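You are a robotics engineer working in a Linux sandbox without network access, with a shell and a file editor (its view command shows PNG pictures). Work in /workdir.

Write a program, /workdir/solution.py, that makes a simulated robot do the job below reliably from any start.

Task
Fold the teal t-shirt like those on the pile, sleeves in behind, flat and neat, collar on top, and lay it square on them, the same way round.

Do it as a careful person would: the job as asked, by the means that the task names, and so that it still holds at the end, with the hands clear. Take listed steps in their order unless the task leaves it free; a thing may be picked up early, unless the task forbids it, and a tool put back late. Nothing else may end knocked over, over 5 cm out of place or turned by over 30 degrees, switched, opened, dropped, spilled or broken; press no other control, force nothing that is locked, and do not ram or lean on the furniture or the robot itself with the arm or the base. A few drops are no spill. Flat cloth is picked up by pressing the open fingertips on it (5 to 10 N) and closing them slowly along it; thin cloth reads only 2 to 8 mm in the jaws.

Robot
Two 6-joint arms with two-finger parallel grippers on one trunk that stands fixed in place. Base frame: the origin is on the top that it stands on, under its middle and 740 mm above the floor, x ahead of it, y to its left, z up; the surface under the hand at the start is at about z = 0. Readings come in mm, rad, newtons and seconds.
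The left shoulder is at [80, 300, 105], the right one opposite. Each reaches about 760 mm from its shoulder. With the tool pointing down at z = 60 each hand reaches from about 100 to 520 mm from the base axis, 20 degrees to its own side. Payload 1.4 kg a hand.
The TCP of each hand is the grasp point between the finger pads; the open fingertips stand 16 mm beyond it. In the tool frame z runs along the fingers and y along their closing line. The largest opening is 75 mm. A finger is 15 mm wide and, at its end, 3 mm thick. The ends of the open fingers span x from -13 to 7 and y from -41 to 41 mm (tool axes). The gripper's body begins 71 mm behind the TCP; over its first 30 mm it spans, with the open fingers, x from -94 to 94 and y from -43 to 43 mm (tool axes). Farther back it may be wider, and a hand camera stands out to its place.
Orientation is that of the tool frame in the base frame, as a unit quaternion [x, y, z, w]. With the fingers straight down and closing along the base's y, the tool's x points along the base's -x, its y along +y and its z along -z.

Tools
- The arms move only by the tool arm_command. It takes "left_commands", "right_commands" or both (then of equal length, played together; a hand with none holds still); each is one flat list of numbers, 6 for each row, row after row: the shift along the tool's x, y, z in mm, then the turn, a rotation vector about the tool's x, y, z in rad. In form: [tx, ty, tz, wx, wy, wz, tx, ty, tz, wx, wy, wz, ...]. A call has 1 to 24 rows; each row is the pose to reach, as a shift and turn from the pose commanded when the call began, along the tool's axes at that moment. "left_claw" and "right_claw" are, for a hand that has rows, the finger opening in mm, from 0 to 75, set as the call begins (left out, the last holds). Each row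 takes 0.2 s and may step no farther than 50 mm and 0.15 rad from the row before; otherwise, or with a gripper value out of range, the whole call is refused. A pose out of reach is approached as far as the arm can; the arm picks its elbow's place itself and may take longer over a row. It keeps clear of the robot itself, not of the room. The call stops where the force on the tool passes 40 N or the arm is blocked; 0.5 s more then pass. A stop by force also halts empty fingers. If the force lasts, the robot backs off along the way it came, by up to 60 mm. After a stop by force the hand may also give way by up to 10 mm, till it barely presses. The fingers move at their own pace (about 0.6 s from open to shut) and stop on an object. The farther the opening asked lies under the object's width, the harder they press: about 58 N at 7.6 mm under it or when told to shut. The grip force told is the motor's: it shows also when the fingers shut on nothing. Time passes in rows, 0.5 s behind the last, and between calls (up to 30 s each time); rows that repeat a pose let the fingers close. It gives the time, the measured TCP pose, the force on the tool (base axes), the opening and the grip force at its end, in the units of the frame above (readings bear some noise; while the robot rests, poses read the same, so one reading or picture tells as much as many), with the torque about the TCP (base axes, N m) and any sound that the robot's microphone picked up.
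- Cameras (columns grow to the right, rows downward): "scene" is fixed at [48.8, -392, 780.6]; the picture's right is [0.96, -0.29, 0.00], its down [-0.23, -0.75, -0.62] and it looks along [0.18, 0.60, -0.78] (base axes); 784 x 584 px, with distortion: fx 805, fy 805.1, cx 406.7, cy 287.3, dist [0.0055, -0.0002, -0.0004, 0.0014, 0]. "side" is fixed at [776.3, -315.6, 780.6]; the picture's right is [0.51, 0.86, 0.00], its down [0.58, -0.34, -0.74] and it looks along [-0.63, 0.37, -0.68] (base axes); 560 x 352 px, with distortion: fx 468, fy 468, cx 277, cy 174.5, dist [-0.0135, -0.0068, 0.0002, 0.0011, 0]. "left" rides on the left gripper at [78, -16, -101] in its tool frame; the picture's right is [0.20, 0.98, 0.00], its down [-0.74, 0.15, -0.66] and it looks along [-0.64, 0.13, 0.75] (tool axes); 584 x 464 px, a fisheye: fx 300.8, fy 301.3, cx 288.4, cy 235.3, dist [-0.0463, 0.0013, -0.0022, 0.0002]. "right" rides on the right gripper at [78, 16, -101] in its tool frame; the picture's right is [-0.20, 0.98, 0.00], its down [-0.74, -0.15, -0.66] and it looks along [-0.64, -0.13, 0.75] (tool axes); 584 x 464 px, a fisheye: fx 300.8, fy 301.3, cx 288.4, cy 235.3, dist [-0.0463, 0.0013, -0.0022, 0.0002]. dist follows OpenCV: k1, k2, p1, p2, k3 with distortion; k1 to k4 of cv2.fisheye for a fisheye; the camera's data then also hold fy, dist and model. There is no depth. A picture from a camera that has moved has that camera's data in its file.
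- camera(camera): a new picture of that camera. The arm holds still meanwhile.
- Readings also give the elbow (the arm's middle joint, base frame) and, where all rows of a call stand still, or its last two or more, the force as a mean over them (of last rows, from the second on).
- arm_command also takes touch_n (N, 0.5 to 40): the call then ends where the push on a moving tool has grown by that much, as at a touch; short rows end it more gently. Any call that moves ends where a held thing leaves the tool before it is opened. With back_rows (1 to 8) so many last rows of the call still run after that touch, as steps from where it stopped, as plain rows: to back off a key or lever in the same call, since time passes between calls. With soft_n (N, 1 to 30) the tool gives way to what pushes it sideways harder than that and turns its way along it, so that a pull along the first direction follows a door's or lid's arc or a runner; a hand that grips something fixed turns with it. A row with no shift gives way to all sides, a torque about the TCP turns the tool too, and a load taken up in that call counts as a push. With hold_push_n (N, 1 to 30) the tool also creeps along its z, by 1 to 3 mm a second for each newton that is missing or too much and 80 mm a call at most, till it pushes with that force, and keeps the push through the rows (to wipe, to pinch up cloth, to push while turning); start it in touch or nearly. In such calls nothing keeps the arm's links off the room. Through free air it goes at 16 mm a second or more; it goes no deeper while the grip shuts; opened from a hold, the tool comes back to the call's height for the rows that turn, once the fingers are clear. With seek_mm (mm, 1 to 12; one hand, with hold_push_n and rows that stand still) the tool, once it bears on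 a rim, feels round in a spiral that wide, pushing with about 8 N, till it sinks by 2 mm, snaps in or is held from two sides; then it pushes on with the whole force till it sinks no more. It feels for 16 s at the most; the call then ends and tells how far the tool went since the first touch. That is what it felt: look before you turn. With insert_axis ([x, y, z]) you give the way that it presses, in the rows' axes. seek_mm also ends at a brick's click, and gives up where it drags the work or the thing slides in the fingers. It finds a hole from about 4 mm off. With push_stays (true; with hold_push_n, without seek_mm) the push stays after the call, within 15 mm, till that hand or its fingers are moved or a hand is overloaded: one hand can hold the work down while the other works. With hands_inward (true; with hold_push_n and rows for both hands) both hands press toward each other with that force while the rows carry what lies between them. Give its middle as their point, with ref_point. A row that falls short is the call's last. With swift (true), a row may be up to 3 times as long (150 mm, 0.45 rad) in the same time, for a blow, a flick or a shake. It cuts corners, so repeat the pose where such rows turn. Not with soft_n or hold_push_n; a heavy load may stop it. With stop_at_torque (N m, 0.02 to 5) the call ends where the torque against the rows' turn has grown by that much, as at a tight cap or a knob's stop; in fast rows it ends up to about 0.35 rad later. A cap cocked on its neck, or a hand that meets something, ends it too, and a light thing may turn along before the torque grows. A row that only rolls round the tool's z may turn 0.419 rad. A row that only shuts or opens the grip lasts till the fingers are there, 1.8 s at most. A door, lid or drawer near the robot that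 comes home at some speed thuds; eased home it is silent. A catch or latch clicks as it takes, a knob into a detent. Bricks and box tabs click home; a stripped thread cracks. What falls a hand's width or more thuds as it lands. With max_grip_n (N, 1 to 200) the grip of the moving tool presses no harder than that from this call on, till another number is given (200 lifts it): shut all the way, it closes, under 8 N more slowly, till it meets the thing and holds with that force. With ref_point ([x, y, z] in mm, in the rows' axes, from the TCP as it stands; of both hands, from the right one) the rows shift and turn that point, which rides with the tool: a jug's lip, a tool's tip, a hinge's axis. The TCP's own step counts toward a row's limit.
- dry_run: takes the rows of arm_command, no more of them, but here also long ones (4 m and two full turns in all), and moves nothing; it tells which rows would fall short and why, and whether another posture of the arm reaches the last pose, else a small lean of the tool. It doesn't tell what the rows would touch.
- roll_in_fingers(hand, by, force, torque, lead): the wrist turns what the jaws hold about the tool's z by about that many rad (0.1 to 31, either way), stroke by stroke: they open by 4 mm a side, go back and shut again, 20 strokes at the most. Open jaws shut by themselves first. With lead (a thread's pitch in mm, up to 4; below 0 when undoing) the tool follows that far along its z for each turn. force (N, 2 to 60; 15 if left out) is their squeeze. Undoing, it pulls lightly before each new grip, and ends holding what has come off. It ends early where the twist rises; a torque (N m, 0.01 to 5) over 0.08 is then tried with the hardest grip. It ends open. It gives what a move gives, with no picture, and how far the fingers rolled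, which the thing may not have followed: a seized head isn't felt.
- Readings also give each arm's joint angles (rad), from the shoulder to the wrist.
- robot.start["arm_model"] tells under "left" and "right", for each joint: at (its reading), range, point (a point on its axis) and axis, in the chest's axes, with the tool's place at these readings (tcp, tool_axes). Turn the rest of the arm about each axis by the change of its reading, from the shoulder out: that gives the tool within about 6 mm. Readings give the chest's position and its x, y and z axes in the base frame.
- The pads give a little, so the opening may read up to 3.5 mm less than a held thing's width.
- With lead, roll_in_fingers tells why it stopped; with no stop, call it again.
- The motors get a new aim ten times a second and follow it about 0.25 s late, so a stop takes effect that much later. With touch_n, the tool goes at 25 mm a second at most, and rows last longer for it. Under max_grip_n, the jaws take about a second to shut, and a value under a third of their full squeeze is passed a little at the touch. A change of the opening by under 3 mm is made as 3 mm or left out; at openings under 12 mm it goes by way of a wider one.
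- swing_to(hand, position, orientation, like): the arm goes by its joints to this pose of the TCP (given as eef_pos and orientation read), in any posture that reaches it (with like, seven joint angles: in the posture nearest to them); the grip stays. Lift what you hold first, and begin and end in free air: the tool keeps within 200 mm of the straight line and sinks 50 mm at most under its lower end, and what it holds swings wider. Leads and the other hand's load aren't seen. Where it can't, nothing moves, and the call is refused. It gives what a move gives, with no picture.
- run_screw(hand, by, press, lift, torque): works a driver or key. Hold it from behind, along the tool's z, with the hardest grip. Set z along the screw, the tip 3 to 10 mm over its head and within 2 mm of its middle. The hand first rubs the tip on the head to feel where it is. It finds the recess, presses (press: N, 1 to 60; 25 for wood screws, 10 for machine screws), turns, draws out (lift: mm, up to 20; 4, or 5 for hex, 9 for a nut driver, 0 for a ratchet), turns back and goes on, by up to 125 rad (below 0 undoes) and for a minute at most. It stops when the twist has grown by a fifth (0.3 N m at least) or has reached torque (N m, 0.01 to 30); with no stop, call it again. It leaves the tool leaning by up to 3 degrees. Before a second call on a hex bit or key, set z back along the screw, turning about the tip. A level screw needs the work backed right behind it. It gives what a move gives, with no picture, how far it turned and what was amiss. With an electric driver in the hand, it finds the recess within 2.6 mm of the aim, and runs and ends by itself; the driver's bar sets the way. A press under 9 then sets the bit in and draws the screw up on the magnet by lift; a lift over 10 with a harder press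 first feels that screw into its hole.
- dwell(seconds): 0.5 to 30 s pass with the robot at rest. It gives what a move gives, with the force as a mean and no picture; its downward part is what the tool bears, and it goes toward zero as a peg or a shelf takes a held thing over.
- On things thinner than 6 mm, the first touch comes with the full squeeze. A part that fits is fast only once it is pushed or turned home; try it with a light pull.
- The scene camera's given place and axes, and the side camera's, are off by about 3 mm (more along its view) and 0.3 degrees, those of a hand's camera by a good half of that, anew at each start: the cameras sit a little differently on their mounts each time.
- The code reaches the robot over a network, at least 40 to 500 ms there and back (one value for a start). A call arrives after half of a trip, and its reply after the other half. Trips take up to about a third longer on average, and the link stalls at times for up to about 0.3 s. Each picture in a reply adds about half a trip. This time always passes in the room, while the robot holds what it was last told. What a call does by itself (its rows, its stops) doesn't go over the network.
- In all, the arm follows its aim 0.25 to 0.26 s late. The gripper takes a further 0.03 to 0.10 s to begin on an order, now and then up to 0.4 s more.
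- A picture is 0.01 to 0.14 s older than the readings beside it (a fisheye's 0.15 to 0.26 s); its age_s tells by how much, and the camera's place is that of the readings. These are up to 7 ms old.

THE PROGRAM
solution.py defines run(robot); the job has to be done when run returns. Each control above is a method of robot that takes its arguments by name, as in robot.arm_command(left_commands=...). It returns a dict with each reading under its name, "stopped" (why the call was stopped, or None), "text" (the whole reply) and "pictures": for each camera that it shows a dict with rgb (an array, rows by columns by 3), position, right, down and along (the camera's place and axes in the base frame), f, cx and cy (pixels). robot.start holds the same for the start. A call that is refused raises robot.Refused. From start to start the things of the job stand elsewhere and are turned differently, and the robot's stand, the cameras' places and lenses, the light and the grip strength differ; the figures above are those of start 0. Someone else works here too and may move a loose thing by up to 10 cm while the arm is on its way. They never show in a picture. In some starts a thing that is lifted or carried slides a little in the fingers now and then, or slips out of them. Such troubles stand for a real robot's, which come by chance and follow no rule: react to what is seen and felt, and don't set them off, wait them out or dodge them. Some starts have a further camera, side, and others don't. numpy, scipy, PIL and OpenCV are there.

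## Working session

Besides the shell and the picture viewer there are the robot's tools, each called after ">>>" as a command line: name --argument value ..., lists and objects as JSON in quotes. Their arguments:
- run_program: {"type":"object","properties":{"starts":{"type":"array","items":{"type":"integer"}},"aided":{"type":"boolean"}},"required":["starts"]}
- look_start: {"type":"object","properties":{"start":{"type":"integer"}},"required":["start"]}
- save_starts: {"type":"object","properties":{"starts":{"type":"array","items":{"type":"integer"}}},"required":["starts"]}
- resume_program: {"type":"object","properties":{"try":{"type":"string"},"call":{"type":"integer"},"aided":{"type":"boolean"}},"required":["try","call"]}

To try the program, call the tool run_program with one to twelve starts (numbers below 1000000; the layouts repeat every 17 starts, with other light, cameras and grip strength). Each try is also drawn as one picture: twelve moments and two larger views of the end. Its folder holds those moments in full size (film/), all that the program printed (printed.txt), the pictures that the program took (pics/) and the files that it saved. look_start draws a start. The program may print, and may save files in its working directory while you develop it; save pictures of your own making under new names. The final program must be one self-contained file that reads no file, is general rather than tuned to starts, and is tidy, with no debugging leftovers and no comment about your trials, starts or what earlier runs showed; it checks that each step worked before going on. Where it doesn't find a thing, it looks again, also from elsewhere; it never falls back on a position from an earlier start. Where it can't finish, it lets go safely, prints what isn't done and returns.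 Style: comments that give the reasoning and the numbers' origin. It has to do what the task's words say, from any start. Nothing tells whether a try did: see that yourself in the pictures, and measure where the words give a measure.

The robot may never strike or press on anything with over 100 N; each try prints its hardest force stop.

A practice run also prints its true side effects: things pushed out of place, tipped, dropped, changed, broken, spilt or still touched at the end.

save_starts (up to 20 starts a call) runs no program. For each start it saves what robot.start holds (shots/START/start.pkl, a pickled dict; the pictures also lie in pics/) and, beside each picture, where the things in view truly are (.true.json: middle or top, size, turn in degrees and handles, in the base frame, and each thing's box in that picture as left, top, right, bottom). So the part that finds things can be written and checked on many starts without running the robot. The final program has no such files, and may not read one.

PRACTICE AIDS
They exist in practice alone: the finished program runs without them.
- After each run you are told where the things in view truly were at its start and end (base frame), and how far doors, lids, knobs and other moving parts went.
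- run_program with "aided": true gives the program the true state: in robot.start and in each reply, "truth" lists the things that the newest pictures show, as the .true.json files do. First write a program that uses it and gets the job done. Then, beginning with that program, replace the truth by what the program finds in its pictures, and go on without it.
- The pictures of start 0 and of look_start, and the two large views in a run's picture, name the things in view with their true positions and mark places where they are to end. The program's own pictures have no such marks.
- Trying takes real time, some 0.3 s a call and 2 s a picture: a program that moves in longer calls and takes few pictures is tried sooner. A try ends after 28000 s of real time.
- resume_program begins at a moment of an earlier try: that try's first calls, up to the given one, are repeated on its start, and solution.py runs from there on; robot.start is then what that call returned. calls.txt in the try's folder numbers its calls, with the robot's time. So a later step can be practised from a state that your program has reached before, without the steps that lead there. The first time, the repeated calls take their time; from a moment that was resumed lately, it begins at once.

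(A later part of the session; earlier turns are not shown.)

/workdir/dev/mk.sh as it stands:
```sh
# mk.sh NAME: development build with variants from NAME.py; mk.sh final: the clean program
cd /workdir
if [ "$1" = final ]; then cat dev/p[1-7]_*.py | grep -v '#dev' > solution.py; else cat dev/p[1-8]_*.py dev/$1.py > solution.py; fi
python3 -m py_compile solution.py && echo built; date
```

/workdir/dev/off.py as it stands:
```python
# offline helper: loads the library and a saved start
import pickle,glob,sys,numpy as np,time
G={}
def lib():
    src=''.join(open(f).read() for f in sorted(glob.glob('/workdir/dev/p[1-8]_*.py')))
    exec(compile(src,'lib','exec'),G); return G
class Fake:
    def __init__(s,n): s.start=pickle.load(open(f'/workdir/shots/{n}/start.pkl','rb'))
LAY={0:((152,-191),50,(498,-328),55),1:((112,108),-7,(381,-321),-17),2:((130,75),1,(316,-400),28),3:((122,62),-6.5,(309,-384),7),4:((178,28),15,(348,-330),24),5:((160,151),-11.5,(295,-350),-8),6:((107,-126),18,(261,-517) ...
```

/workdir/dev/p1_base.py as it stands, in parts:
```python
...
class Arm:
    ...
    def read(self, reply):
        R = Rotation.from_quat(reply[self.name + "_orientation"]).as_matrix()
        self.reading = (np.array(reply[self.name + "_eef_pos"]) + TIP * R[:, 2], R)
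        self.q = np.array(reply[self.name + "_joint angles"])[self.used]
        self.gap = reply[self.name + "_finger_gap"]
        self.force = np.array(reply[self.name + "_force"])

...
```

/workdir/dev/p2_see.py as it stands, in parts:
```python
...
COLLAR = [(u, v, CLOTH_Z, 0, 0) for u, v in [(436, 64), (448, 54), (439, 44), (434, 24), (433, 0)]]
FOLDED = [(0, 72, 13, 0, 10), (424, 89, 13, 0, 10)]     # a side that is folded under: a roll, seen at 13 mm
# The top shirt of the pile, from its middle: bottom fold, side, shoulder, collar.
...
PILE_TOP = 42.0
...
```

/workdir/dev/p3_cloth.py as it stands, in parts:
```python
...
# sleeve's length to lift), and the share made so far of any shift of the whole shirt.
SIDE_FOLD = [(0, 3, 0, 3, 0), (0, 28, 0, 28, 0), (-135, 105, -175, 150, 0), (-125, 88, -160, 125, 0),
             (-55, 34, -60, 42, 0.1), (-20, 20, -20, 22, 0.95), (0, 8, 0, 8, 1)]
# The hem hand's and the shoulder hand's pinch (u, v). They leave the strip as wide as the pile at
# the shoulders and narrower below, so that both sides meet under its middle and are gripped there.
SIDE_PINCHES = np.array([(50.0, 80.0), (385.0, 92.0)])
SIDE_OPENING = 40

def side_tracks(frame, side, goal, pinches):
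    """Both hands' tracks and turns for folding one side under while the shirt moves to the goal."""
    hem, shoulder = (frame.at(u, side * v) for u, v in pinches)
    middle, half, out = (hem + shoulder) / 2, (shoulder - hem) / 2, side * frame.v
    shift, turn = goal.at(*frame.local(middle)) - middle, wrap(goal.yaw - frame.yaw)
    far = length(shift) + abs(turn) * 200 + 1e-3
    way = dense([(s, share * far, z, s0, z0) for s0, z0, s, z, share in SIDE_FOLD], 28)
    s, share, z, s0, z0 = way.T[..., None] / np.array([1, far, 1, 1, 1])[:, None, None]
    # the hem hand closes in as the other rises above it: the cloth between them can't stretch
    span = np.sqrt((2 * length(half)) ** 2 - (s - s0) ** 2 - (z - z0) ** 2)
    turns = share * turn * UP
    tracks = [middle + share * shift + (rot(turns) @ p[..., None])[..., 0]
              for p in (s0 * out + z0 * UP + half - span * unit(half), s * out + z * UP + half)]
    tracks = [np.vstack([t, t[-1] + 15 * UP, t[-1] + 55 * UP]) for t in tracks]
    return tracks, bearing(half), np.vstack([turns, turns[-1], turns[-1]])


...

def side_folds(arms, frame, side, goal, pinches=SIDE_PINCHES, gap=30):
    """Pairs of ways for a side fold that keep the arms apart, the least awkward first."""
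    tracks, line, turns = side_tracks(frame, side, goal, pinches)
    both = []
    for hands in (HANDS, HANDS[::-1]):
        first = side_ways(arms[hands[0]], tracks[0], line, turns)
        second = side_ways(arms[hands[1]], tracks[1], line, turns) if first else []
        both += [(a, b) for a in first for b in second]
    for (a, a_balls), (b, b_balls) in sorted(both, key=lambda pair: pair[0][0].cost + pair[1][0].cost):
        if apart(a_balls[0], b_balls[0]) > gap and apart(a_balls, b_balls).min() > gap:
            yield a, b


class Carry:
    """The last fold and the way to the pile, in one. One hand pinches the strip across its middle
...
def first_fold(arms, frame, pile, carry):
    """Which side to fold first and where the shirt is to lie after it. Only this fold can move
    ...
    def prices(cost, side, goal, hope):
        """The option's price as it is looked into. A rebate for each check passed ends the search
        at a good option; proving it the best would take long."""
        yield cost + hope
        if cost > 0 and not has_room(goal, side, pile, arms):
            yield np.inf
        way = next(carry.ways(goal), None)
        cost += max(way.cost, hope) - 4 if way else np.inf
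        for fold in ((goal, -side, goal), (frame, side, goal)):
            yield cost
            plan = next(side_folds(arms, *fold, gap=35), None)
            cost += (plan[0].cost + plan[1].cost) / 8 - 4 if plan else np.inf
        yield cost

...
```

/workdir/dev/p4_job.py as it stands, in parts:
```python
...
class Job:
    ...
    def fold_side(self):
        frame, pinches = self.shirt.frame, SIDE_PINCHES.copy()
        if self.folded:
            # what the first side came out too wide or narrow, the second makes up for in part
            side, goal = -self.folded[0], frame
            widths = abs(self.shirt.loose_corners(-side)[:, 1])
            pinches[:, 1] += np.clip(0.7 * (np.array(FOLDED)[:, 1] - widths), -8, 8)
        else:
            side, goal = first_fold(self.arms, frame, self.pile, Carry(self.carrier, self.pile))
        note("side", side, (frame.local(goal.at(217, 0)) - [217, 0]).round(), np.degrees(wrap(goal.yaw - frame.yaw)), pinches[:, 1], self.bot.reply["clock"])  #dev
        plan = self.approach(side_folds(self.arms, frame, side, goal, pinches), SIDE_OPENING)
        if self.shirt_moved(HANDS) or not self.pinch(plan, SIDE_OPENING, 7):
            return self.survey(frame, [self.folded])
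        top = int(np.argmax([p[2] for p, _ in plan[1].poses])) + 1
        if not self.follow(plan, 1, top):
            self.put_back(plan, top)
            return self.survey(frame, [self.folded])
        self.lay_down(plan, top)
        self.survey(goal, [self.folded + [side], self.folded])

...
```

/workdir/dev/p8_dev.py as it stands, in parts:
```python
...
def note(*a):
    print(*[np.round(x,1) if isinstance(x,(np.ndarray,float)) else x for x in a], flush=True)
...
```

View /workdir/dev/v.png

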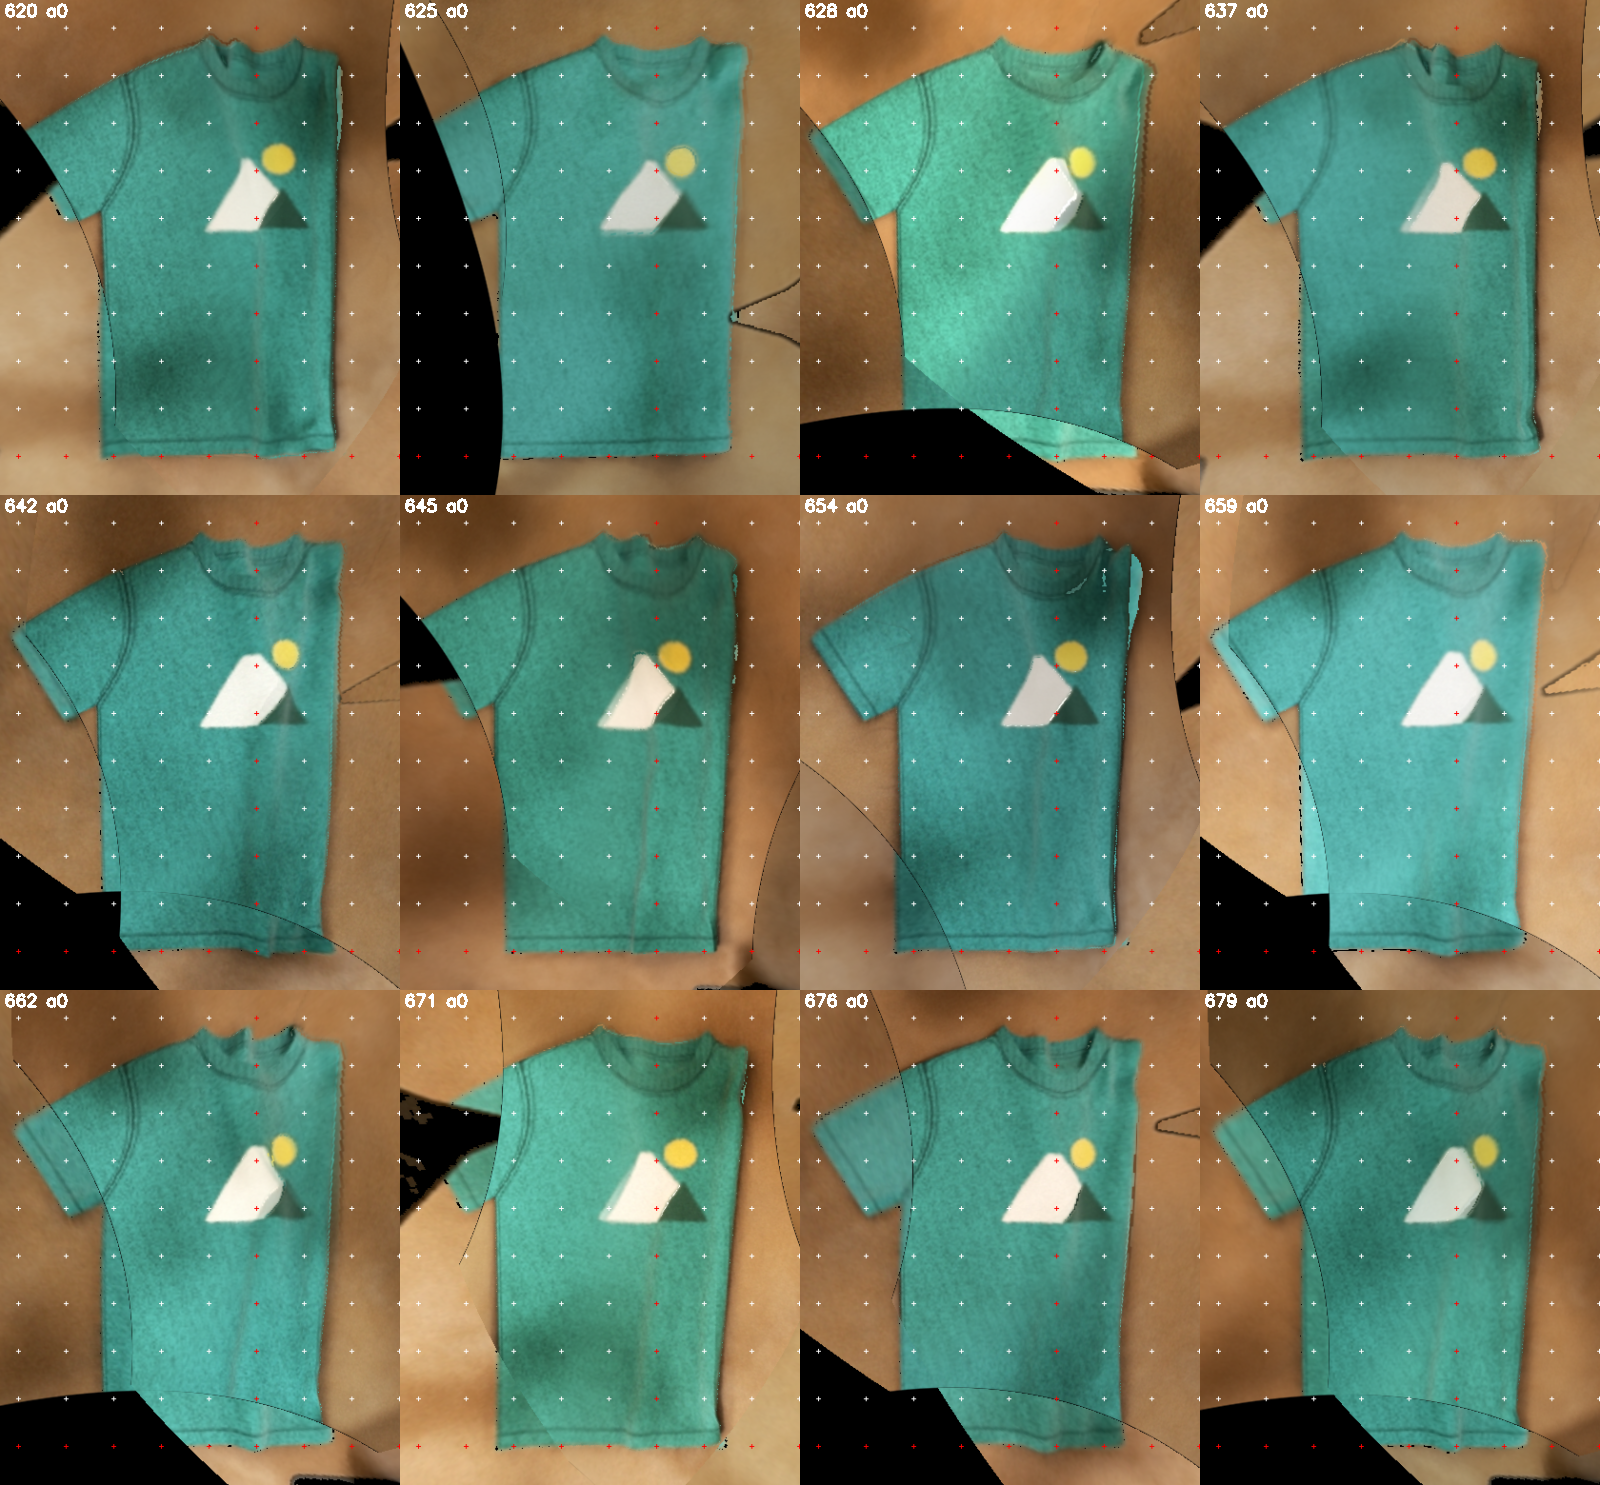

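```bash
cd /workdir/runs; for n in 033_start637 033_start659; do cut -c1-170 $n/log.txt | grep -v "own\|RESULT"; done
```

```text
variant 1
shirt (163, 81, 2.3 deg) 85.80694 93.4
  pile (353, -388, 23.6 deg) 71.64634 80.5 [30.6 38.2]
  pile (346, -385, 22.6 deg) 74.724144 99.1 [26.4 29.2]
  pile (349, -387, 23.0 deg) 76.67187 99.4 [22.8 30.6]
side -1 [ -0. -60.] 20.0 [76. 91.] 17.2
 plan True [('right', 8, [216.0, 7.0, 3.0], 0, 10), ('left', 46, [551.0, 6.0, 3.0], 0, 44)]
  hover 2.5 96.1 1335
   shut [('right', [1.0, 3.0, 3.0], 3.8, 9.8), ('left', [4.0, -5.0, -1.0], 3.5, 7.3)]
  survey [-1] (188, -51, 19.9 deg) 84.59304 84.6 [array([-81., -82.])]
  survey [] (186, -49, 19.3 deg) 40.572758 57.5 []
side 1 [ 0. -0.] 0.0 [68.  96.6] 46.8
 plan True [('right', 2, [212.0, 30.0, 3.0], 25, 0), ('left', 17, [517.0, 171.0, 3.0], 25, 10)]
  hover 4.9 78.8 1425
   shut [('right', [0.0, 2.0, 3.0], 3.8, 8.6), ('left', [-5.0, -1.0, -6.0], 3.8, 7.3)]
  survey [-1, 1] (191, -58, 24.4 deg) 83.00578 88.3 [array([-71., -92.]), array([72., 93.])]
  survey [-1] (229, -120, 28.7 deg) 19.237837 52.8 [array([ -1., -53.])]
  pile (347, -385, 22.7 deg) 74.08715 99.3 [28.9 31.3]
  pile (349, -386, 22.8 deg) 77.24712 90.5 [22.7 32.4]
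carry (191, -58, 24.4 deg) 87.8
 plan True [('right', 3, [373.0, 31.0, 5.0], -66, 6)]
   grip flip -1 pitch -6 60 80 80 80 80 70 50 40
  hover 8.2 81.6 865
   shut [('right', [1.0, -1.0, -1.0], 4.0, 8.2)]
  over [ 2.4 -2.9] -4.1 64.8 503
The shirt lies folded on the pile.
variant 2
shirt (161, -45, 40.5 deg) 90.8786 95.4
  pile (484, -333, 78.2 deg) 58.55276 89.4 [28.7 29.8]
  pile (477, -337, 78.7 deg) 76.96224 86.8 [36.7 40. ]
  pile (478, -333, 78.8 deg) 74.76789 97.8 [28.9 33.4]
side -1 [  0. -60.] 5.0 [67. 91.] 15.2
 plan True [('right', 2, [242.0, -63.0, 3.0], 36, 0), ('left', 20, [512.0, 136.0, 3.0], 36, 20)]
  hover 1.3 91.5 1372
   shut [('right', [0.0, 1.0, 3.0], 3.6, 7.8), ('left', [-4.0, -2.0, -2.0], 3.0, 7.5)]
  survey [-1] (223, -114, 44.7 deg) 88.11627 96.5 [array([-59., -86.])]
  survey [] (160, -53, 44.7 deg) 38.428623 37.1 []
side 1 [0. 0.] 0.0 [67.6 93.6] 40.4
 plan True [('right', 1, [211.0, -31.0, 3.0], 49, 0), ('left', 11, [431.0, 223.0, 3.0], 49, 0)]
  hover 2.8 93.9 1502
   shut [('right', [-2.0, 2.0, 3.0], 3.6, 9.1), ('left', [-1.0, 1.0, -4.0], 3.9, 4.2)]
  survey [-1, 1] (221, -112, 46.7 deg) 79.74368 94.2 [array([-59., -87.]), array([61., 91.])]
  survey [-1] (221, -113, 46.6 deg) 16.926437 57.5 [array([-58., -85.])]
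  pile (479, -335, 79.3 deg) 75.8435 98.6 [25.7 35.6]
carry (220, -111, 46.9 deg) 68.7
 plan True [('right', 39, [358.0, 37.0, 5.0], -43, 6)]
   grip flip -1 pitch 6 10 20 40 70/-5 60/-5 50/-5 20 20
  hover 2.2 84.9 935
   shut [('right', [-5.0, -1.0, 3.0], 7.8, 10.4)]
  over [4.7 3.1] -1.2 100.0 226
The shirt lies folded on the pile.
```

```bash
cd /workdir/dev; python3 - <<'E'
s=open('p3_cloth.py').read()
s=s.replace('''SIDE_FOLD = [(0, 3, 0, 3, 0), (0, 28, 0, 28, 0), (-135, 105, -175, 150, 0), (-125, 88, -160, 125, 0),
             (-55, 34, -60, 42, 0.1), (-20, 20, -20, 22, 0.95), (0, 8, 0, 8, 1)]
''','''SIDE_START = [(0, 3, 0, 3, 0), (0, 28, 0, 28, 0)]
SIDE_END = [(-55, 34, -60, 42, 0.1), (-20, 20, -20, 22, 0.95), (0, 8, 0, 8, 1)]
FIRST_SIDE = SIDE_START + [(-145, 118, -195, 172, 0), (-130, 100, -172, 148, 0)] + SIDE_END
SECOND_SIDE = SIDE_START + [(-135, 105, -175, 150, 0), (-125, 88, -160, 125, 0)] + SIDE_END
''')
s=s.replace('def side_tracks(frame, side, goal, pinches):','def side_tracks(profile, frame, side, goal, pinches):')
s=s.replace('for s0, z0, s, z, share in SIDE_FOLD]','for s0, z0, s, z, share in profile]')
s=s.replace('def side_folds(arms, frame, side, goal, pinches=SIDE_PINCHES, gap=30):','def side_folds(arms, profile, frame, side, goal, pinches=SIDE_PINCHES, gap=30):')
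s=s.replace('side_tracks(frame, side, goal, pinches)\n    both','side_tracks(profile, frame, side, goal, pinches)\n    both')
s=s.replace('for fold in ((goal, -side, goal), (frame, side, goal)):','for fold in ((SECOND_SIDE, goal, -side, goal), (FIRST_SIDE, frame, side, goal)):')
s=s.replace('SIDE_PINCHES = np.array([(50.0, 80.0), (385.0, 92.0)])','SIDE_PINCHES = np.array([(50.0, 74.5), (385.0, 87.5)])')
open('p3_cloth.py','w').write(s)
s=open('p4_job.py').read()
s=s.replace('''            side, goal = -self.folded[0], frame
''','''            profile, side, goal = SECOND_SIDE, -self.folded[0], frame
''')
s=s.replace('''            side, goal = first_fold(self.arms, frame, self.pile, Carry(self.carrier, self.pile))
''','''            profile = FIRST_SIDE
            side, goal = first_fold(self.arms, frame, self.pile, Carry(self.carrier, self.pile))
''')
s=s.replace('side_folds(self.arms, frame, side, goal, pinches)','side_folds(self.arms, profile, frame, side, goal, pinches)')
open('p4_job.py','w').write(s)
s=open('p2_see.py').read()
s=s.replace('FOLDED = [(0, 72, 13, 0, 10), (424, 89, 13, 0, 10)]','FOLDED = [(0, 69, 13, 0, 10), (424, 87, 13, 0, 10)]')
open('p2_see.py','w').write(s)
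E
cat > e23.py <<'E'
def set_carry(u,opening):
    C=Carry; C.PINCH_U=u; C.OPENING=opening; C.HANG=H=448-u-(opening-8)/2; C.HIGH=PILE_TOP+max(H,u-(opening-8)/2)+28; T=PILE_TOP
    d=(u-203)/2
    C.LIFT=[(5,0),(30,0),(100,0),(H-15,0),(C.HIGH,0)]
    C.LAY=[(116-d,C.HIGH,0),(112-d,T+H-12,0),(21,T+118-d,20),(-71+d,T+34,40),(-91+d,T+20,40)]
def vary(n):
    global FIRST_SIDE
    k=n//17%4; note('variant',k)
    if k&1: FIRST_SIDE = SIDE_START + [(-155, 130, -212, 192, 0), (-135, 110, -180, 160, 0)] + SIDE_END
    set_carry(*((211,75) if k&2 else (203,70)))
E
sh mk.sh e23; cat mock.py | head -60; cat t20.py
```

```text
built
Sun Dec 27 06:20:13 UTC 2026
# kinematic stand-in for the robot: plays a solution without physics, to catch errors and reach problems
import sys,os,pickle,numpy as np,json
from scipy.spatial.transform import Rotation as Ro
class Mock:
    class Refused(Exception): pass
    def __init__(s,n,G):
        s.start=pickle.load(open(f'/workdir/shots/{n%17}/start.pkl','rb')); s.G=G; s.clock=0; s.n=0
        s.arms={h:G['Arm'](h,s.start) for h in ('left','right')}; s.st={k:v for k,v in s.start.items() if k not in('pictures','arm_model')}; s.st['pictures']={}
    def arm_command(s,**k):
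        text=''; n=0
        for h,a in s.arms.items():
            rows=k.get(h+'_commands')
            if not rows: continue
            rows=np.reshape(rows,(-1,6)); assert 1<=len(rows)<=24; n=len(rows)
            d=np.diff(np.vstack([np.zeros(6),rows]),axis=0)
            assert np.linalg.norm(d[:,:3],axis=1).max()<=50,('step',h,np.linalg.norm(d[:,:3],axis=1).max())
            Rs=[np.eye(3)]+[Ro.from_rotvec(r[3:]).as_matrix() for r in rows]
            assert max(np.linalg.norm(Ro.from_matrix(x.T@y).as_rotvec()) for x,y in zip(Rs,Rs[1:]))<=.15,('turn',h)
            p=np.array(s.st[h+'_eef_pos']); R=Ro.from_quat(s.st[h+'_orientation']).as_matrix(); q=a.q
            for r,Q in zip(rows,Rs[1:]):
                P=p+R@r[:3]; Q=R@Q; q=a.solve((P+16*Q[:,2],Q)); miss=np.linalg.norm(a.forward(np.clip(q,a.limits[:,0],a.limits[:,1]))[0]-P-16*Q[:,2])
                if miss>3: print('MOCK: out of reach',h,P.round(),round(float(miss)),np.degrees(q).round(),[f.name+str(f.lineno) for f in __import__('traceback').extract_stack()[1:-1]],file=sys.stderr); break
            s.st[h+'_eef_pos']=list(P); s.st[h+'_orientation']=list(Ro.from_matrix(Q).as_quat()); full=np.zeros(7); full[a.used]=q; s.st[h+'_joint angles']=list(full)
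            if h+'_claw' in k: s.st[h+'_finger_gap']=k[h+'_claw'] or 4.0
            a.read(s.st)
        s.clock+=n*.2+.7; s.n+=1
        return dict(s.st,stopped=None,text=text,clock=s.clock)
    def camera(s,camera): s.clock+=.1; return dict(pictures={camera:s.start['pictures'][camera]})
    def dry_run(s,**k): return dict(text='',stopped=None)
def patch(G,n):
    from off import LAY
    L=LAY[n%17]; F=G['Frame']; f=F(L[0],np.radians(L[1])); p=F(L[2],np.radians(L[3]))
    G['calibrate']=lambda *a:f
    O=G['Outline']; O.find=lambda s,v,y:(p if s.colour=='yellow' else f if len(y)>30 else G['cur'][0],1.)
    O.fit=lambda s,v,fr:G['Sighting'](fr,s,np.zeros(200)+(s.colour=='yellow' and abs(G['wrap'](fr.yaw-p.yaw))>1)*3.)
    J=G['Job']; old=J.survey; G['cur']=[f]
    def survey(s,fr,st): G['cur'][0]=fr; old(s,fr,st)
    J.survey=survey
if __name__=='__main__':
    src=open('/workdir/solution.py').read()
    for n in map(int,sys.argv[1:]):
        os.makedirs(f'/tmp/m_start{n}',exist_ok=True); os.chdir(f'/tmp/m_start{n}')
        G={}; exec(compile(src,'solution.py','exec'),G); m=Mock(n,G); patch(G,n); G['run'](m); sys.stdout.flush(); sys.stdout=sys.__stdout__
        print(n,'clock',round(m.clock),'calls',m.n,[l for l in open('log.txt') if 'done' in l or 'lies' in l] if os.path.exists('log.txt') else '')
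from off import *
globals().update(lib())
for n in map(int,sys.argv[1:]):
    L=LAY[n]; bot=Robot(Fake(n)); A=bot.arms; f=Frame(L[0],rad(L[1])); pile=Frame(L[2],rad(L[3]))
    t0=time.time(); C=Carry(A["right"],pile)
    try: s,g=first_fold(A,f,pile,C)
    except GiveUp: g=None
    t=time.time()-t0
    if g is None: print(n,'none',t); continue
    w=next(C.ways(g)); c=[[round(x.cost) for x in next(side_folds(A,*k))] for k in ((f,s,g),(g,-s,g))]
    print(n,'side',s,'shift',(f.local(g.at(217,0))-[217,0]).round(),'turn %.0f'%np.degrees(g.yaw-f.yaw),g,c,'carry %.0f flip %d pitch %.0f'%(w.cost,w.grip//11*2-1,C.PITCHES[w.grip]),'least %.0f t %.1f'%(C.costs.min(),t))
```

```bash
cd /workdir/dev; sed -i 's/for k in ((f,s,g),(g,-s,g))/for k in ((FIRST_SIDE,f,s,g),(SECOND_SIDE,g,-s,g))/' t20.py; python3 t20.py 0 1 2 3 4 5 6 7 8 9 10 11 12 13 14 15 16; python3 mock.py 683 700 717 734 688 705 722 739 696 713 730 747
```

```text
0 side -1 shift [ 0. -0.] turn 0 (152, -191, 50.0 deg) [[7, 32], [6, 8]] carry 20 flip -1 pitch 0 least 5 t 0.7
1 side -1 shift [  0. -90.] turn 5 (100, -0, -2.0 deg) [[3, 23], [5, 18]] carry 14 flip 1 pitch 6 least 4 t 2.3
2 side -1 shift [  0. -90.] turn 20 (146, -89, 21.0 deg) [[6, 38], [2, 14]] carry 8 flip -1 pitch 0 least 3 t 2.0
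3 side -1 shift [ -0. -60.] turn 5 (114, -16, -1.5 deg) [[15, 21], [3, 22]] carry 20 flip 1 pitch 0 least 3 t 1.5
4 side -1 shift [  0. -60.] turn 5 (199, -48, 20.0 deg) [[6, 42], [2, 20]] carry 9 flip -1 pitch 0 least 2 t 0.7
5 side -1 shift [   0. -150.] turn 0 (130, 4, -11.5 deg) [[5, 41], [3, 33]] carry 14 flip 1 pitch 6 least 4 t 7.2
6 side 1 shift [-0. 30.] turn 10 (113, -132, 28.0 deg) [[2, 16], [7, 53]] carry 11 flip -1 pitch 6 least 3 t 4.9
7 side -1 shift [0. 0.] turn 0 (226, -108, 57.0 deg) [[1, 9], [1, 8]] carry 19 flip -1 pitch 6 least 1 t 0.4
8 side -1 shift [  0. -60.] turn 20 (183, -52, 22.0 deg) [[8, 46], [2, 17]] carry 9 flip -1 pitch 0 least 3 t 2.1
9 side -1 shift [ -0. -60.] turn 5 (181, -61, 23.0 deg) [[4, 37], [2, 14]] carry 9 flip 1 pitch 0 least 4 t 0.5
10 side -1 shift [0. 0.] turn 0 (108, -17, 11.5 deg) [[5, 33], [3, 12]] carry 11 flip 1 pitch 6 least 4 t 0.6
11 side -1 shift [ -0. -30.] turn 5 (175, -47, 22.0 deg) [[4, 37], [2, 14]] carry 12 flip -1 pitch 0 least 5 t 0.4
12 side -1 shift [ 0. -0.] turn 0 (151, -200, 56.0 deg) [[7, 7], [24, 7]] carry 14 flip -1 pitch 6 least 2 t 0.4
13 side -1 shift [  0. -30.] turn 0 (180, -68, 40.0 deg) [[3, 16], [1, 10]] carry 34 flip -1 pitch 6 least 4 t 0.4
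14 side -1 shift [  -0. -120.] turn 10 (123, 15, -10.0 deg) [[3, 31], [3, 33]] carry 14 flip 1 pitch 6 least 4 t 2.5
15 side -1 shift [  60. -150.] turn 25 (156, -123, 6.0 deg) [[15, 57], [11, 39]] carry 18 flip -1 pitch -6 least 11 t 6.7
16 side -1 shift [  -0. -150.] turn 10 (120, -162, -2.0 deg) [[21, 26], [35, 17]] carry 11 flip -1 pitch -6 least 2 t 12.4
683 clock 95 calls 38 ['The shirt lies folded on the pile.\n']
700 clock 96 calls 38 ['The shirt lies folded on the pile.\n']
717 clock 95 calls 38 ['The shirt lies folded on the pile.\n']
734 clock 95 calls 38 ['The shirt lies folded on the pile.\n']
688 clock 93 calls 38 ['The shirt lies folded on the pile.\n']
705 clock 91 calls 37 ['The shirt lies folded on the pile.\n']
722 clock 91 calls 37 ['The shirt lies folded on the pile.\n']
739 clock 91 calls 37 ['The shirt lies folded on the pile.\n']
696 clock 85 calls 36 ['The shirt lies folded on the pile.\n']
713 clock 85 calls 36 ['The shirt lies folded on the pile.\n']
730 clock 84 calls 36 ['The shirt lies folded on the pile.\n']
747 clock 84 calls 36 ['The shirt lies folded on the pile.\n']
```

>>> run_program --starts '[683,700,717,734,688,705,722,739,696,713,730,747]' --aided true

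```text
start 683: the program ran to its end; ended at 153 s after 98 calls; force stops 0; side effects: none; picture: runs/034_start683/film.png
truly, at the start (base frame, mm): teal t-shirt middle [352.0, 36.0, 2.0], its own corners (two of the hem, then the upper outer ends) [[141.0, 228.0, 2.0], [103.0, -103.0, 2.0], [437.0, -227.0, 3.0], [494.0, 274.0, 3.0]], the middle of its top edge [554.0, 13.0, 2.0], 100% lying open; folded yellow t-shirt middle [309.0, -384.0, 31.0], turned -83.0 degrees; folded red t-shirt middle [322.0, -386.0, 10.0], turned -85.0 degrees; starch tin middle [620.0, 470.0, 159.0], turned -90.0 degrees; button tin middle [620.0, -510.0, 146.0], turned -90.0 degrees; soap tin middle [620.0, 600.0, 139.0], turned -90.0 degrees
truly, at the end (base frame, mm): teal t-shirt middle [349.0, 24.0, 3.0], its own corners (two of the hem, then the upper outer ends) [[136.0, 202.0, 2.0], [104.0, -84.0, 2.0], [444.0, -212.0, 2.0], [492.0, 249.0, 2.0]], the middle of its top edge [544.0, -13.0, 2.0], 94% lying open; folded yellow t-shirt middle [309.0, -384.0, 31.0], turned -83.0 degrees; folded red t-shirt middle [322.0, -386.0, 10.0], turned -85.0 degrees; starch tin middle [620.0, 470.0, 159.0], turned -90.0 degrees; button tin middle [620.0, -510.0, 146.0], turned -90.0 degrees

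start 700: the program ran to its end; ended at 113 s after 66 calls; force stops 0; side effects: none; picture: runs/034_start700/film.png
truly, at the start (base frame, mm): teal t-shirt middle [352.0, 36.0, 2.0], its own corners (two of the hem, then the upper outer ends) [[141.0, 228.0, 2.0], [103.0, -103.0, 2.0], [437.0, -227.0, 3.0], [494.0, 274.0, 3.0]], the middle of its top edge [554.0, 13.0, 2.0], 100% lying open; folded yellow t-shirt middle [309.0, -384.0, 31.0], turned -83.0 degrees; folded red t-shirt middle [322.0, -386.0, 10.0], turned -85.0 degrees; starch tin middle [620.0, 470.0, 159.0], turned -90.0 degrees; button tin middle [620.0, -510.0, 146.0], turned -90.0 degrees; soap tin middle [620.0, 600.0, 139.0], turned -90.0 degrees
truly, at the end (base frame, mm): teal t-shirt middle [301.0, -393.0, 57.0], its own corners (two of the hem, then the upper outer ends) [[352.0, -389.0, 50.0], [355.0, -400.0, 51.0], [359.0, -335.0, 44.0], [374.0, -406.0, 47.0]], the middle of its top edge [427.0, -382.0, 38.0], 26% lying open; folded yellow t-shirt middle [309.0, -384.0, 31.0], turned -83.0 degrees; folded red t-shirt middle [322.0, -386.0, 10.0], turned -85.0 degrees; starch tin middle [620.0, 470.0, 159.0], turned -90.0 degrees; button tin middle [620.0, -510.0, 146.0], turned -90.0 degrees

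start 717: the program ran to its end; ended at 135 s after 66 calls; force stops 0; side effects: none; picture: runs/034_start717/film.png
truly, at the start (base frame, mm): teal t-shirt middle [352.0, 36.0, 2.0], its own corners (two of the hem, then the upper outer ends) [[141.0, 228.0, 2.0], [103.0, -103.0, 2.0], [437.0, -227.0, 3.0], [494.0, 274.0, 3.0]], the middle of its top edge [554.0, 13.0, 2.0], 100% lying open; folded yellow t-shirt middle [309.0, -384.0, 31.0], turned -83.0 degrees; folded red t-shirt middle [322.0, -386.0, 10.0], turned -85.0 degrees; starch tin middle [620.0, 470.0, 159.0], turned -90.0 degrees; button tin middle [620.0, -510.0, 146.0], turned -90.0 degrees; soap tin middle [620.0, 600.0, 139.0], turned -90.0 degrees
truly, at the end (base frame, mm): teal t-shirt middle [304.0, -391.0, 57.0], its own corners (two of the hem, then the upper outer ends) [[373.0, -384.0, 52.0], [367.0, -388.0, 55.0], [373.0, -346.0, 54.0], [380.0, -418.0, 65.0]], the middle of its top edge [415.0, -390.0, 44.0], 27% lying open; folded yellow t-shirt middle [309.0, -384.0, 31.0], turned -83.0 degrees; folded red t-shirt middle [322.0, -386.0, 10.0], turned -85.0 degrees; starch tin middle [620.0, 470.0, 159.0], turned -90.0 degrees; button tin middle [620.0, -510.0, 146.0], turned -90.0 degrees; soap tin middle [620.0, 600.0, 139.0], turned -90.0 degrees

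start 734: the program ran to its end; ended at 195 s after 118 calls; force stops 0; side effects: none; picture: runs/034_start734/film.png
truly, at the start (base frame, mm): teal t-shirt middle [352.0, 36.0, 2.0], its own corners (two of the hem, then the upper outer ends) [[141.0, 228.0, 2.0], [103.0, -103.0, 2.0], [437.0, -227.0, 3.0], [494.0, 274.0, 3.0]], the middle of its top edge [554.0, 13.0, 2.0], 100% lying open; folded yellow t-shirt middle [309.0, -384.0, 31.0], turned -83.0 degrees; folded red t-shirt middle [322.0, -386.0, 10.0], turned -85.0 degrees; starch tin middle [620.0, 470.0, 159.0], turned -90.0 degrees; button tin middle [620.0, -510.0, 146.0], turned -90.0 degrees; soap tin middle [620.0, 600.0, 139.0], turned -90.0 degrees
truly, at the end (base frame, mm): teal t-shirt middle [352.0, 30.0, 4.0], its own corners (two of the hem, then the upper outer ends) [[133.0, 191.0, 2.0], [120.0, -37.0, 2.0], [479.0, -15.0, 2.0], [487.0, 249.0, 3.0]], the middle of its top edge [549.0, -4.0, 2.0], 84% lying open; folded yellow t-shirt middle [309.0, -384.0, 31.0], turned -83.0 degrees; folded red t-shirt middle [322.0, -386.0, 10.0], turned -85.0 degrees; starch tin middle [620.0, 470.0, 159.0], turned -90.0 degrees; button tin middle [620.0, -510.0, 146.0], turned -90.0 degrees; soap tin middle [620.0, 600.0, 139.0], turned -90.0 degrees

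start 688: the program ran to its end; ended at 116 s after 66 calls; force stops 0; side effects: none; picture: runs/034_start688/film.png
truly, at the start (base frame, mm): teal t-shirt middle [397.0, 91.0, 2.0], its own corners (two of the hem, then the upper outer ends) [[159.0, 248.0, 2.0], [172.0, -84.0, 2.0], [522.0, -156.0, 3.0], [502.0, 348.0, 3.0]], the middle of its top edge [600.0, 99.0, 2.0], 100% lying open; folded yellow t-shirt middle [352.0, -386.0, 31.0], turned -68.0 degrees; folded red t-shirt middle [365.0, -389.0, 10.0], turned -70.0 degrees; button tin middle [670.0, -460.0, 146.0], turned -90.0 degrees; starch tin middle [670.0, 520.0, 159.0], turned -90.0 degrees; soap tin middle [670.0, 650.0, 139.0], turned -90.0 degrees
truly, at the end (base frame, mm): teal t-shirt middle [338.0, -391.0, 60.0], its own corners (two of the hem, then the upper outer ends) [[382.0, -377.0, 49.0], [389.0, -369.0, 44.0], [359.0, -314.0, 43.0], [414.0, -397.0, 58.0]], the middle of its top edge [453.0, -354.0, 48.0], 25% lying open; folded yellow t-shirt middle [352.0, -386.0, 31.0], turned -68.0 degrees; folded red t-shirt middle [365.0, -389.0, 10.0], turned -70.0 degrees; button tin middle [670.0, -460.0, 146.0], turned -90.0 degrees; starch tin middle [670.0, 520.0, 159.0], turned -90.0 degrees

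start 705: the program ran to its end; ended at 128 s after 66 calls; force stops 0; side effects: none; picture: runs/034_start705/film.png
truly, at the start (base frame, mm): teal t-shirt middle [397.0, 91.0, 2.0], its own corners (two of the hem, then the upper outer ends) [[159.0, 248.0, 2.0], [172.0, -84.0, 2.0], [522.0, -156.0, 3.0], [502.0, 348.0, 3.0]], the middle of its top edge [600.0, 99.0, 2.0], 100% lying open; folded yellow t-shirt middle [352.0, -386.0, 31.0], turned -68.0 degrees; folded red t-shirt middle [365.0, -389.0, 10.0], turned -70.0 degrees; button tin middle [670.0, -460.0, 146.0], turned -90.0 degrees; starch tin middle [670.0, 520.0, 159.0], turned -90.0 degrees; soap tin middle [670.0, 650.0, 139.0], turned -90.0 degrees
truly, at the end (base frame, mm): teal t-shirt middle [339.0, -385.0, 61.0], its own corners (two of the hem, then the upper outer ends) [[394.0, -365.0, 47.0], [406.0, -353.0, 49.0], [371.0, -301.0, 51.0], [421.0, -410.0, 62.0]], the middle of its top edge [451.0, -362.0, 43.0], 25% lying open; folded yellow t-shirt middle [352.0, -386.0, 31.0], turned -68.0 degrees; folded red t-shirt middle [365.0, -389.0, 10.0], turned -70.0 degrees; button tin middle [670.0, -460.0, 146.0], turned -90.0 degrees; starch tin middle [670.0, 520.0, 159.0], turned -90.0 degrees

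start 722: the program ran to its end; ended at 115 s after 66 calls; force stops 0; side effects: none; picture: runs/034_start722/film.png
truly, at the start (base frame, mm): teal t-shirt middle [397.0, 91.0, 2.0], its own corners (two of the hem, then the upper outer ends) [[159.0, 248.0, 2.0], [172.0, -84.0, 2.0], [522.0, -156.0, 3.0], [502.0, 348.0, 3.0]], the middle of its top edge [600.0, 99.0, 2.0], 100% lying open; folded yellow t-shirt middle [352.0, -386.0, 31.0], turned -68.0 degrees; folded red t-shirt middle [365.0, -389.0, 10.0], turned -70.0 degrees; button tin middle [670.0, -460.0, 146.0], turned -90.0 degrees; starch tin middle [670.0, 520.0, 159.0], turned -90.0 degrees; soap tin middle [670.0, 650.0, 139.0], turned -90.0 degrees
truly, at the end (base frame, mm): teal t-shirt middle [338.0, -397.0, 59.0], its own corners (two of the hem, then the upper outer ends) [[402.0, -387.0, 47.0], [409.0, -376.0, 54.0], [376.0, -334.0, 54.0], [412.0, -409.0, 62.0]], the middle of its top edge [442.0, -357.0, 43.0], 26% lying open; folded yellow t-shirt middle [352.0, -386.0, 31.0], turned -68.0 degrees; folded red t-shirt middle [365.0, -389.0, 10.0], turned -70.0 degrees; button tin middle [670.0, -460.0, 146.0], turned -90.0 degrees; starch tin middle [670.0, 520.0, 159.0], turned -90.0 degrees

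start 739: the program ran to its end; ended at 118 s after 66 calls; force stops 0; side effects: none; picture: runs/034_start739/film.png
truly, at the start (base frame, mm): teal t-shirt middle [397.0, 91.0, 2.0], its own corners (two of the hem, then the upper outer ends) [[159.0, 248.0, 2.0], [172.0, -84.0, 2.0], [522.0, -156.0, 3.0], [502.0, 348.0, 3.0]], the middle of its top edge [600.0, 99.0, 2.0], 100% lying open; folded yellow t-shirt middle [352.0, -386.0, 31.0], turned -68.0 degrees; folded red t-shirt middle [365.0, -389.0, 10.0], turned -70.0 degrees; button tin middle [670.0, -460.0, 146.0], turned -90.0 degrees; starch tin middle [670.0, 520.0, 159.0], turned -90.0 degrees; soap tin middle [670.0, 650.0, 139.0], turned -90.0 degrees
truly, at the end (base frame, mm): teal t-shirt middle [339.0, -397.0, 61.0], its own corners (two of the hem, then the upper outer ends) [[402.0, -394.0, 50.0], [417.0, -387.0, 52.0], [359.0, -321.0, 42.0], [425.0, -413.0, 72.0]], the middle of its top edge [442.0, -359.0, 48.0], 24% lying open; folded yellow t-shirt middle [352.0, -386.0, 31.0], turned -68.0 degrees; folded red t-shirt middle [365.0, -389.0, 10.0], turned -70.0 degrees; button tin middle [670.0, -460.0, 146.0], turned -90.0 degrees; starch tin middle [670.0, 520.0, 159.0], turned -90.0 degrees

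start 696: the program ran to its end; ended at 122 s after 65 calls; force stops 0; side effects: none; picture: runs/034_start696/film.png
truly, at the start (base frame, mm): teal t-shirt middle [382.0, -27.0, 2.0], its own corners (two of the hem, then the upper outer ends) [[192.0, 185.0, 2.0], [120.0, -140.0, 2.0], [439.0, -298.0, 3.0], [548.0, 194.0, 3.0]], the middle of its top edge [580.0, -71.0, 2.0], 100% lying open; folded yellow t-shirt middle [338.0, -437.0, 31.0], turned -85.0 degrees; folded red t-shirt middle [352.0, -441.0, 10.0], turned -88.0 degrees; starch tin middle [670.0, 370.0, 159.0], turned -90.0 degrees; soap tin middle [670.0, 500.0, 139.0], turned -90.0 degrees; button tin middle [670.0, -610.0, 146.0], turned -90.0 degrees
truly, at the end (base frame, mm): teal t-shirt middle [335.0, -450.0, 59.0], its own corners (two of the hem, then the upper outer ends) [[400.0, -433.0, 45.0], [414.0, -437.0, 52.0], [407.0, -422.0, 62.0], [394.0, -489.0, 63.0]], the middle of its top edge [443.0, -442.0, 43.0], 24% lying open; folded yellow t-shirt middle [338.0, -437.0, 31.0], turned -85.0 degrees; folded red t-shirt middle [352.0, -441.0, 10.0], turned -88.0 degrees; starch tin middle [670.0, 370.0, 159.0], turned -90.0 degrees; soap tin middle [670.0, 500.0, 139.0], turned -90.0 degrees

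start 713: the program ran to its end; ended at 117 s after 67 calls; force stops 0; side effects: none; picture: runs/034_start713/film.png
truly, at the start (base frame, mm): teal t-shirt middle [382.0, -27.0, 2.0], its own corners (two of the hem, then the upper outer ends) [[192.0, 185.0, 2.0], [120.0, -140.0, 2.0], [439.0, -298.0, 3.0], [548.0, 194.0, 3.0]], the middle of its top edge [580.0, -71.0, 2.0], 100% lying open; folded yellow t-shirt middle [338.0, -437.0, 31.0], turned -85.0 degrees; folded red t-shirt middle [352.0, -441.0, 10.0], turned -88.0 degrees; starch tin middle [670.0, 370.0, 159.0], turned -90.0 degrees; soap tin middle [670.0, 500.0, 139.0], turned -90.0 degrees; button tin middle [670.0, -610.0, 146.0], turned -90.0 degrees
truly, at the end (base frame, mm): teal t-shirt middle [335.0, -447.0, 58.0], its own corners (two of the hem, then the upper outer ends) [[395.0, -438.0, 43.0], [400.0, -450.0, 45.0], [403.0, -382.0, 45.0], [399.0, -474.0, 53.0]], the middle of its top edge [455.0, -435.0, 41.0], 26% lying open; folded yellow t-shirt middle [338.0, -437.0, 31.0], turned -85.0 degrees; folded red t-shirt middle [352.0, -441.0, 10.0], turned -88.0 degrees; starch tin middle [670.0, 370.0, 159.0], turned -90.0 degrees; soap tin middle [670.0, 500.0, 139.0], turned -90.0 degrees

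start 730: the program ran to its end; ended at 120 s after 65 calls; force stops 0; side effects: none; picture: runs/034_start730/film.png
truly, at the start (base frame, mm): teal t-shirt middle [382.0, -27.0, 2.0], its own corners (two of the hem, then the upper outer ends) [[192.0, 185.0, 2.0], [120.0, -140.0, 2.0], [439.0, -298.0, 3.0], [548.0, 194.0, 3.0]], the middle of its top edge [580.0, -71.0, 2.0], 100% lying open; folded yellow t-shirt middle [338.0, -437.0, 31.0], turned -85.0 degrees; folded red t-shirt middle [352.0, -441.0, 10.0], turned -88.0 degrees; starch tin middle [670.0, 370.0, 159.0], turned -90.0 degrees; soap tin middle [670.0, 500.0, 139.0], turned -90.0 degrees; button tin middle [670.0, -610.0, 146.0], turned -90.0 degrees
truly, at the end (base frame, mm): teal t-shirt middle [328.0, -444.0, 57.0], its own corners (two of the hem, then the upper outer ends) [[417.0, -417.0, 53.0], [418.0, -449.0, 50.0], [375.0, -371.0, 53.0], [392.0, -487.0, 72.0]], the middle of its top edge [429.0, -457.0, 45.0], 25% lying open; folded yellow t-shirt middle [338.0, -437.0, 31.0], turned -85.0 degrees; folded red t-shirt middle [352.0, -441.0, 10.0], turned -88.0 degrees; starch tin middle [670.0, 370.0, 159.0], turned -90.0 degrees; soap tin middle [670.0, 500.0, 139.0], turned -90.0 degrees

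start 747: the program ran to its end; ended at 131 s after 65 calls; force stops 0; side effects: none; picture: runs/034_start747/film.png
truly, at the start (base frame, mm): teal t-shirt middle [382.0, -27.0, 2.0], its own corners (two of the hem, then the upper outer ends) [[192.0, 185.0, 2.0], [120.0, -140.0, 2.0], [439.0, -298.0, 3.0], [548.0, 194.0, 3.0]], the middle of its top edge [580.0, -71.0, 2.0], 100% lying open; folded yellow t-shirt middle [338.0, -437.0, 31.0], turned -85.0 degrees; folded red t-shirt middle [352.0, -441.0, 10.0], turned -88.0 degrees; starch tin middle [670.0, 370.0, 159.0], turned -90.0 degrees; soap tin middle [670.0, 500.0, 139.0], turned -90.0 degrees; button tin middle [670.0, -610.0, 146.0], turned -90.0 degrees
truly, at the end (base frame, mm): teal t-shirt middle [337.0, -450.0, 59.0], its own corners (two of the hem, then the upper outer ends) [[413.0, -455.0, 51.0], [423.0, -427.0, 53.0], [397.0, -418.0, 60.0], [393.0, -480.0, 65.0]], the middle of its top edge [436.0, -459.0, 49.0], 24% lying open; folded yellow t-shirt middle [338.0, -437.0, 31.0], turned -85.0 degrees; folded red t-shirt middle [352.0, -441.0, 10.0], turned -88.0 degrees; starch tin middle [670.0, 370.0, 159.0], turned -90.0 degrees; soap tin middle [670.0, 500.0, 139.0], turned -90.0 degrees
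```

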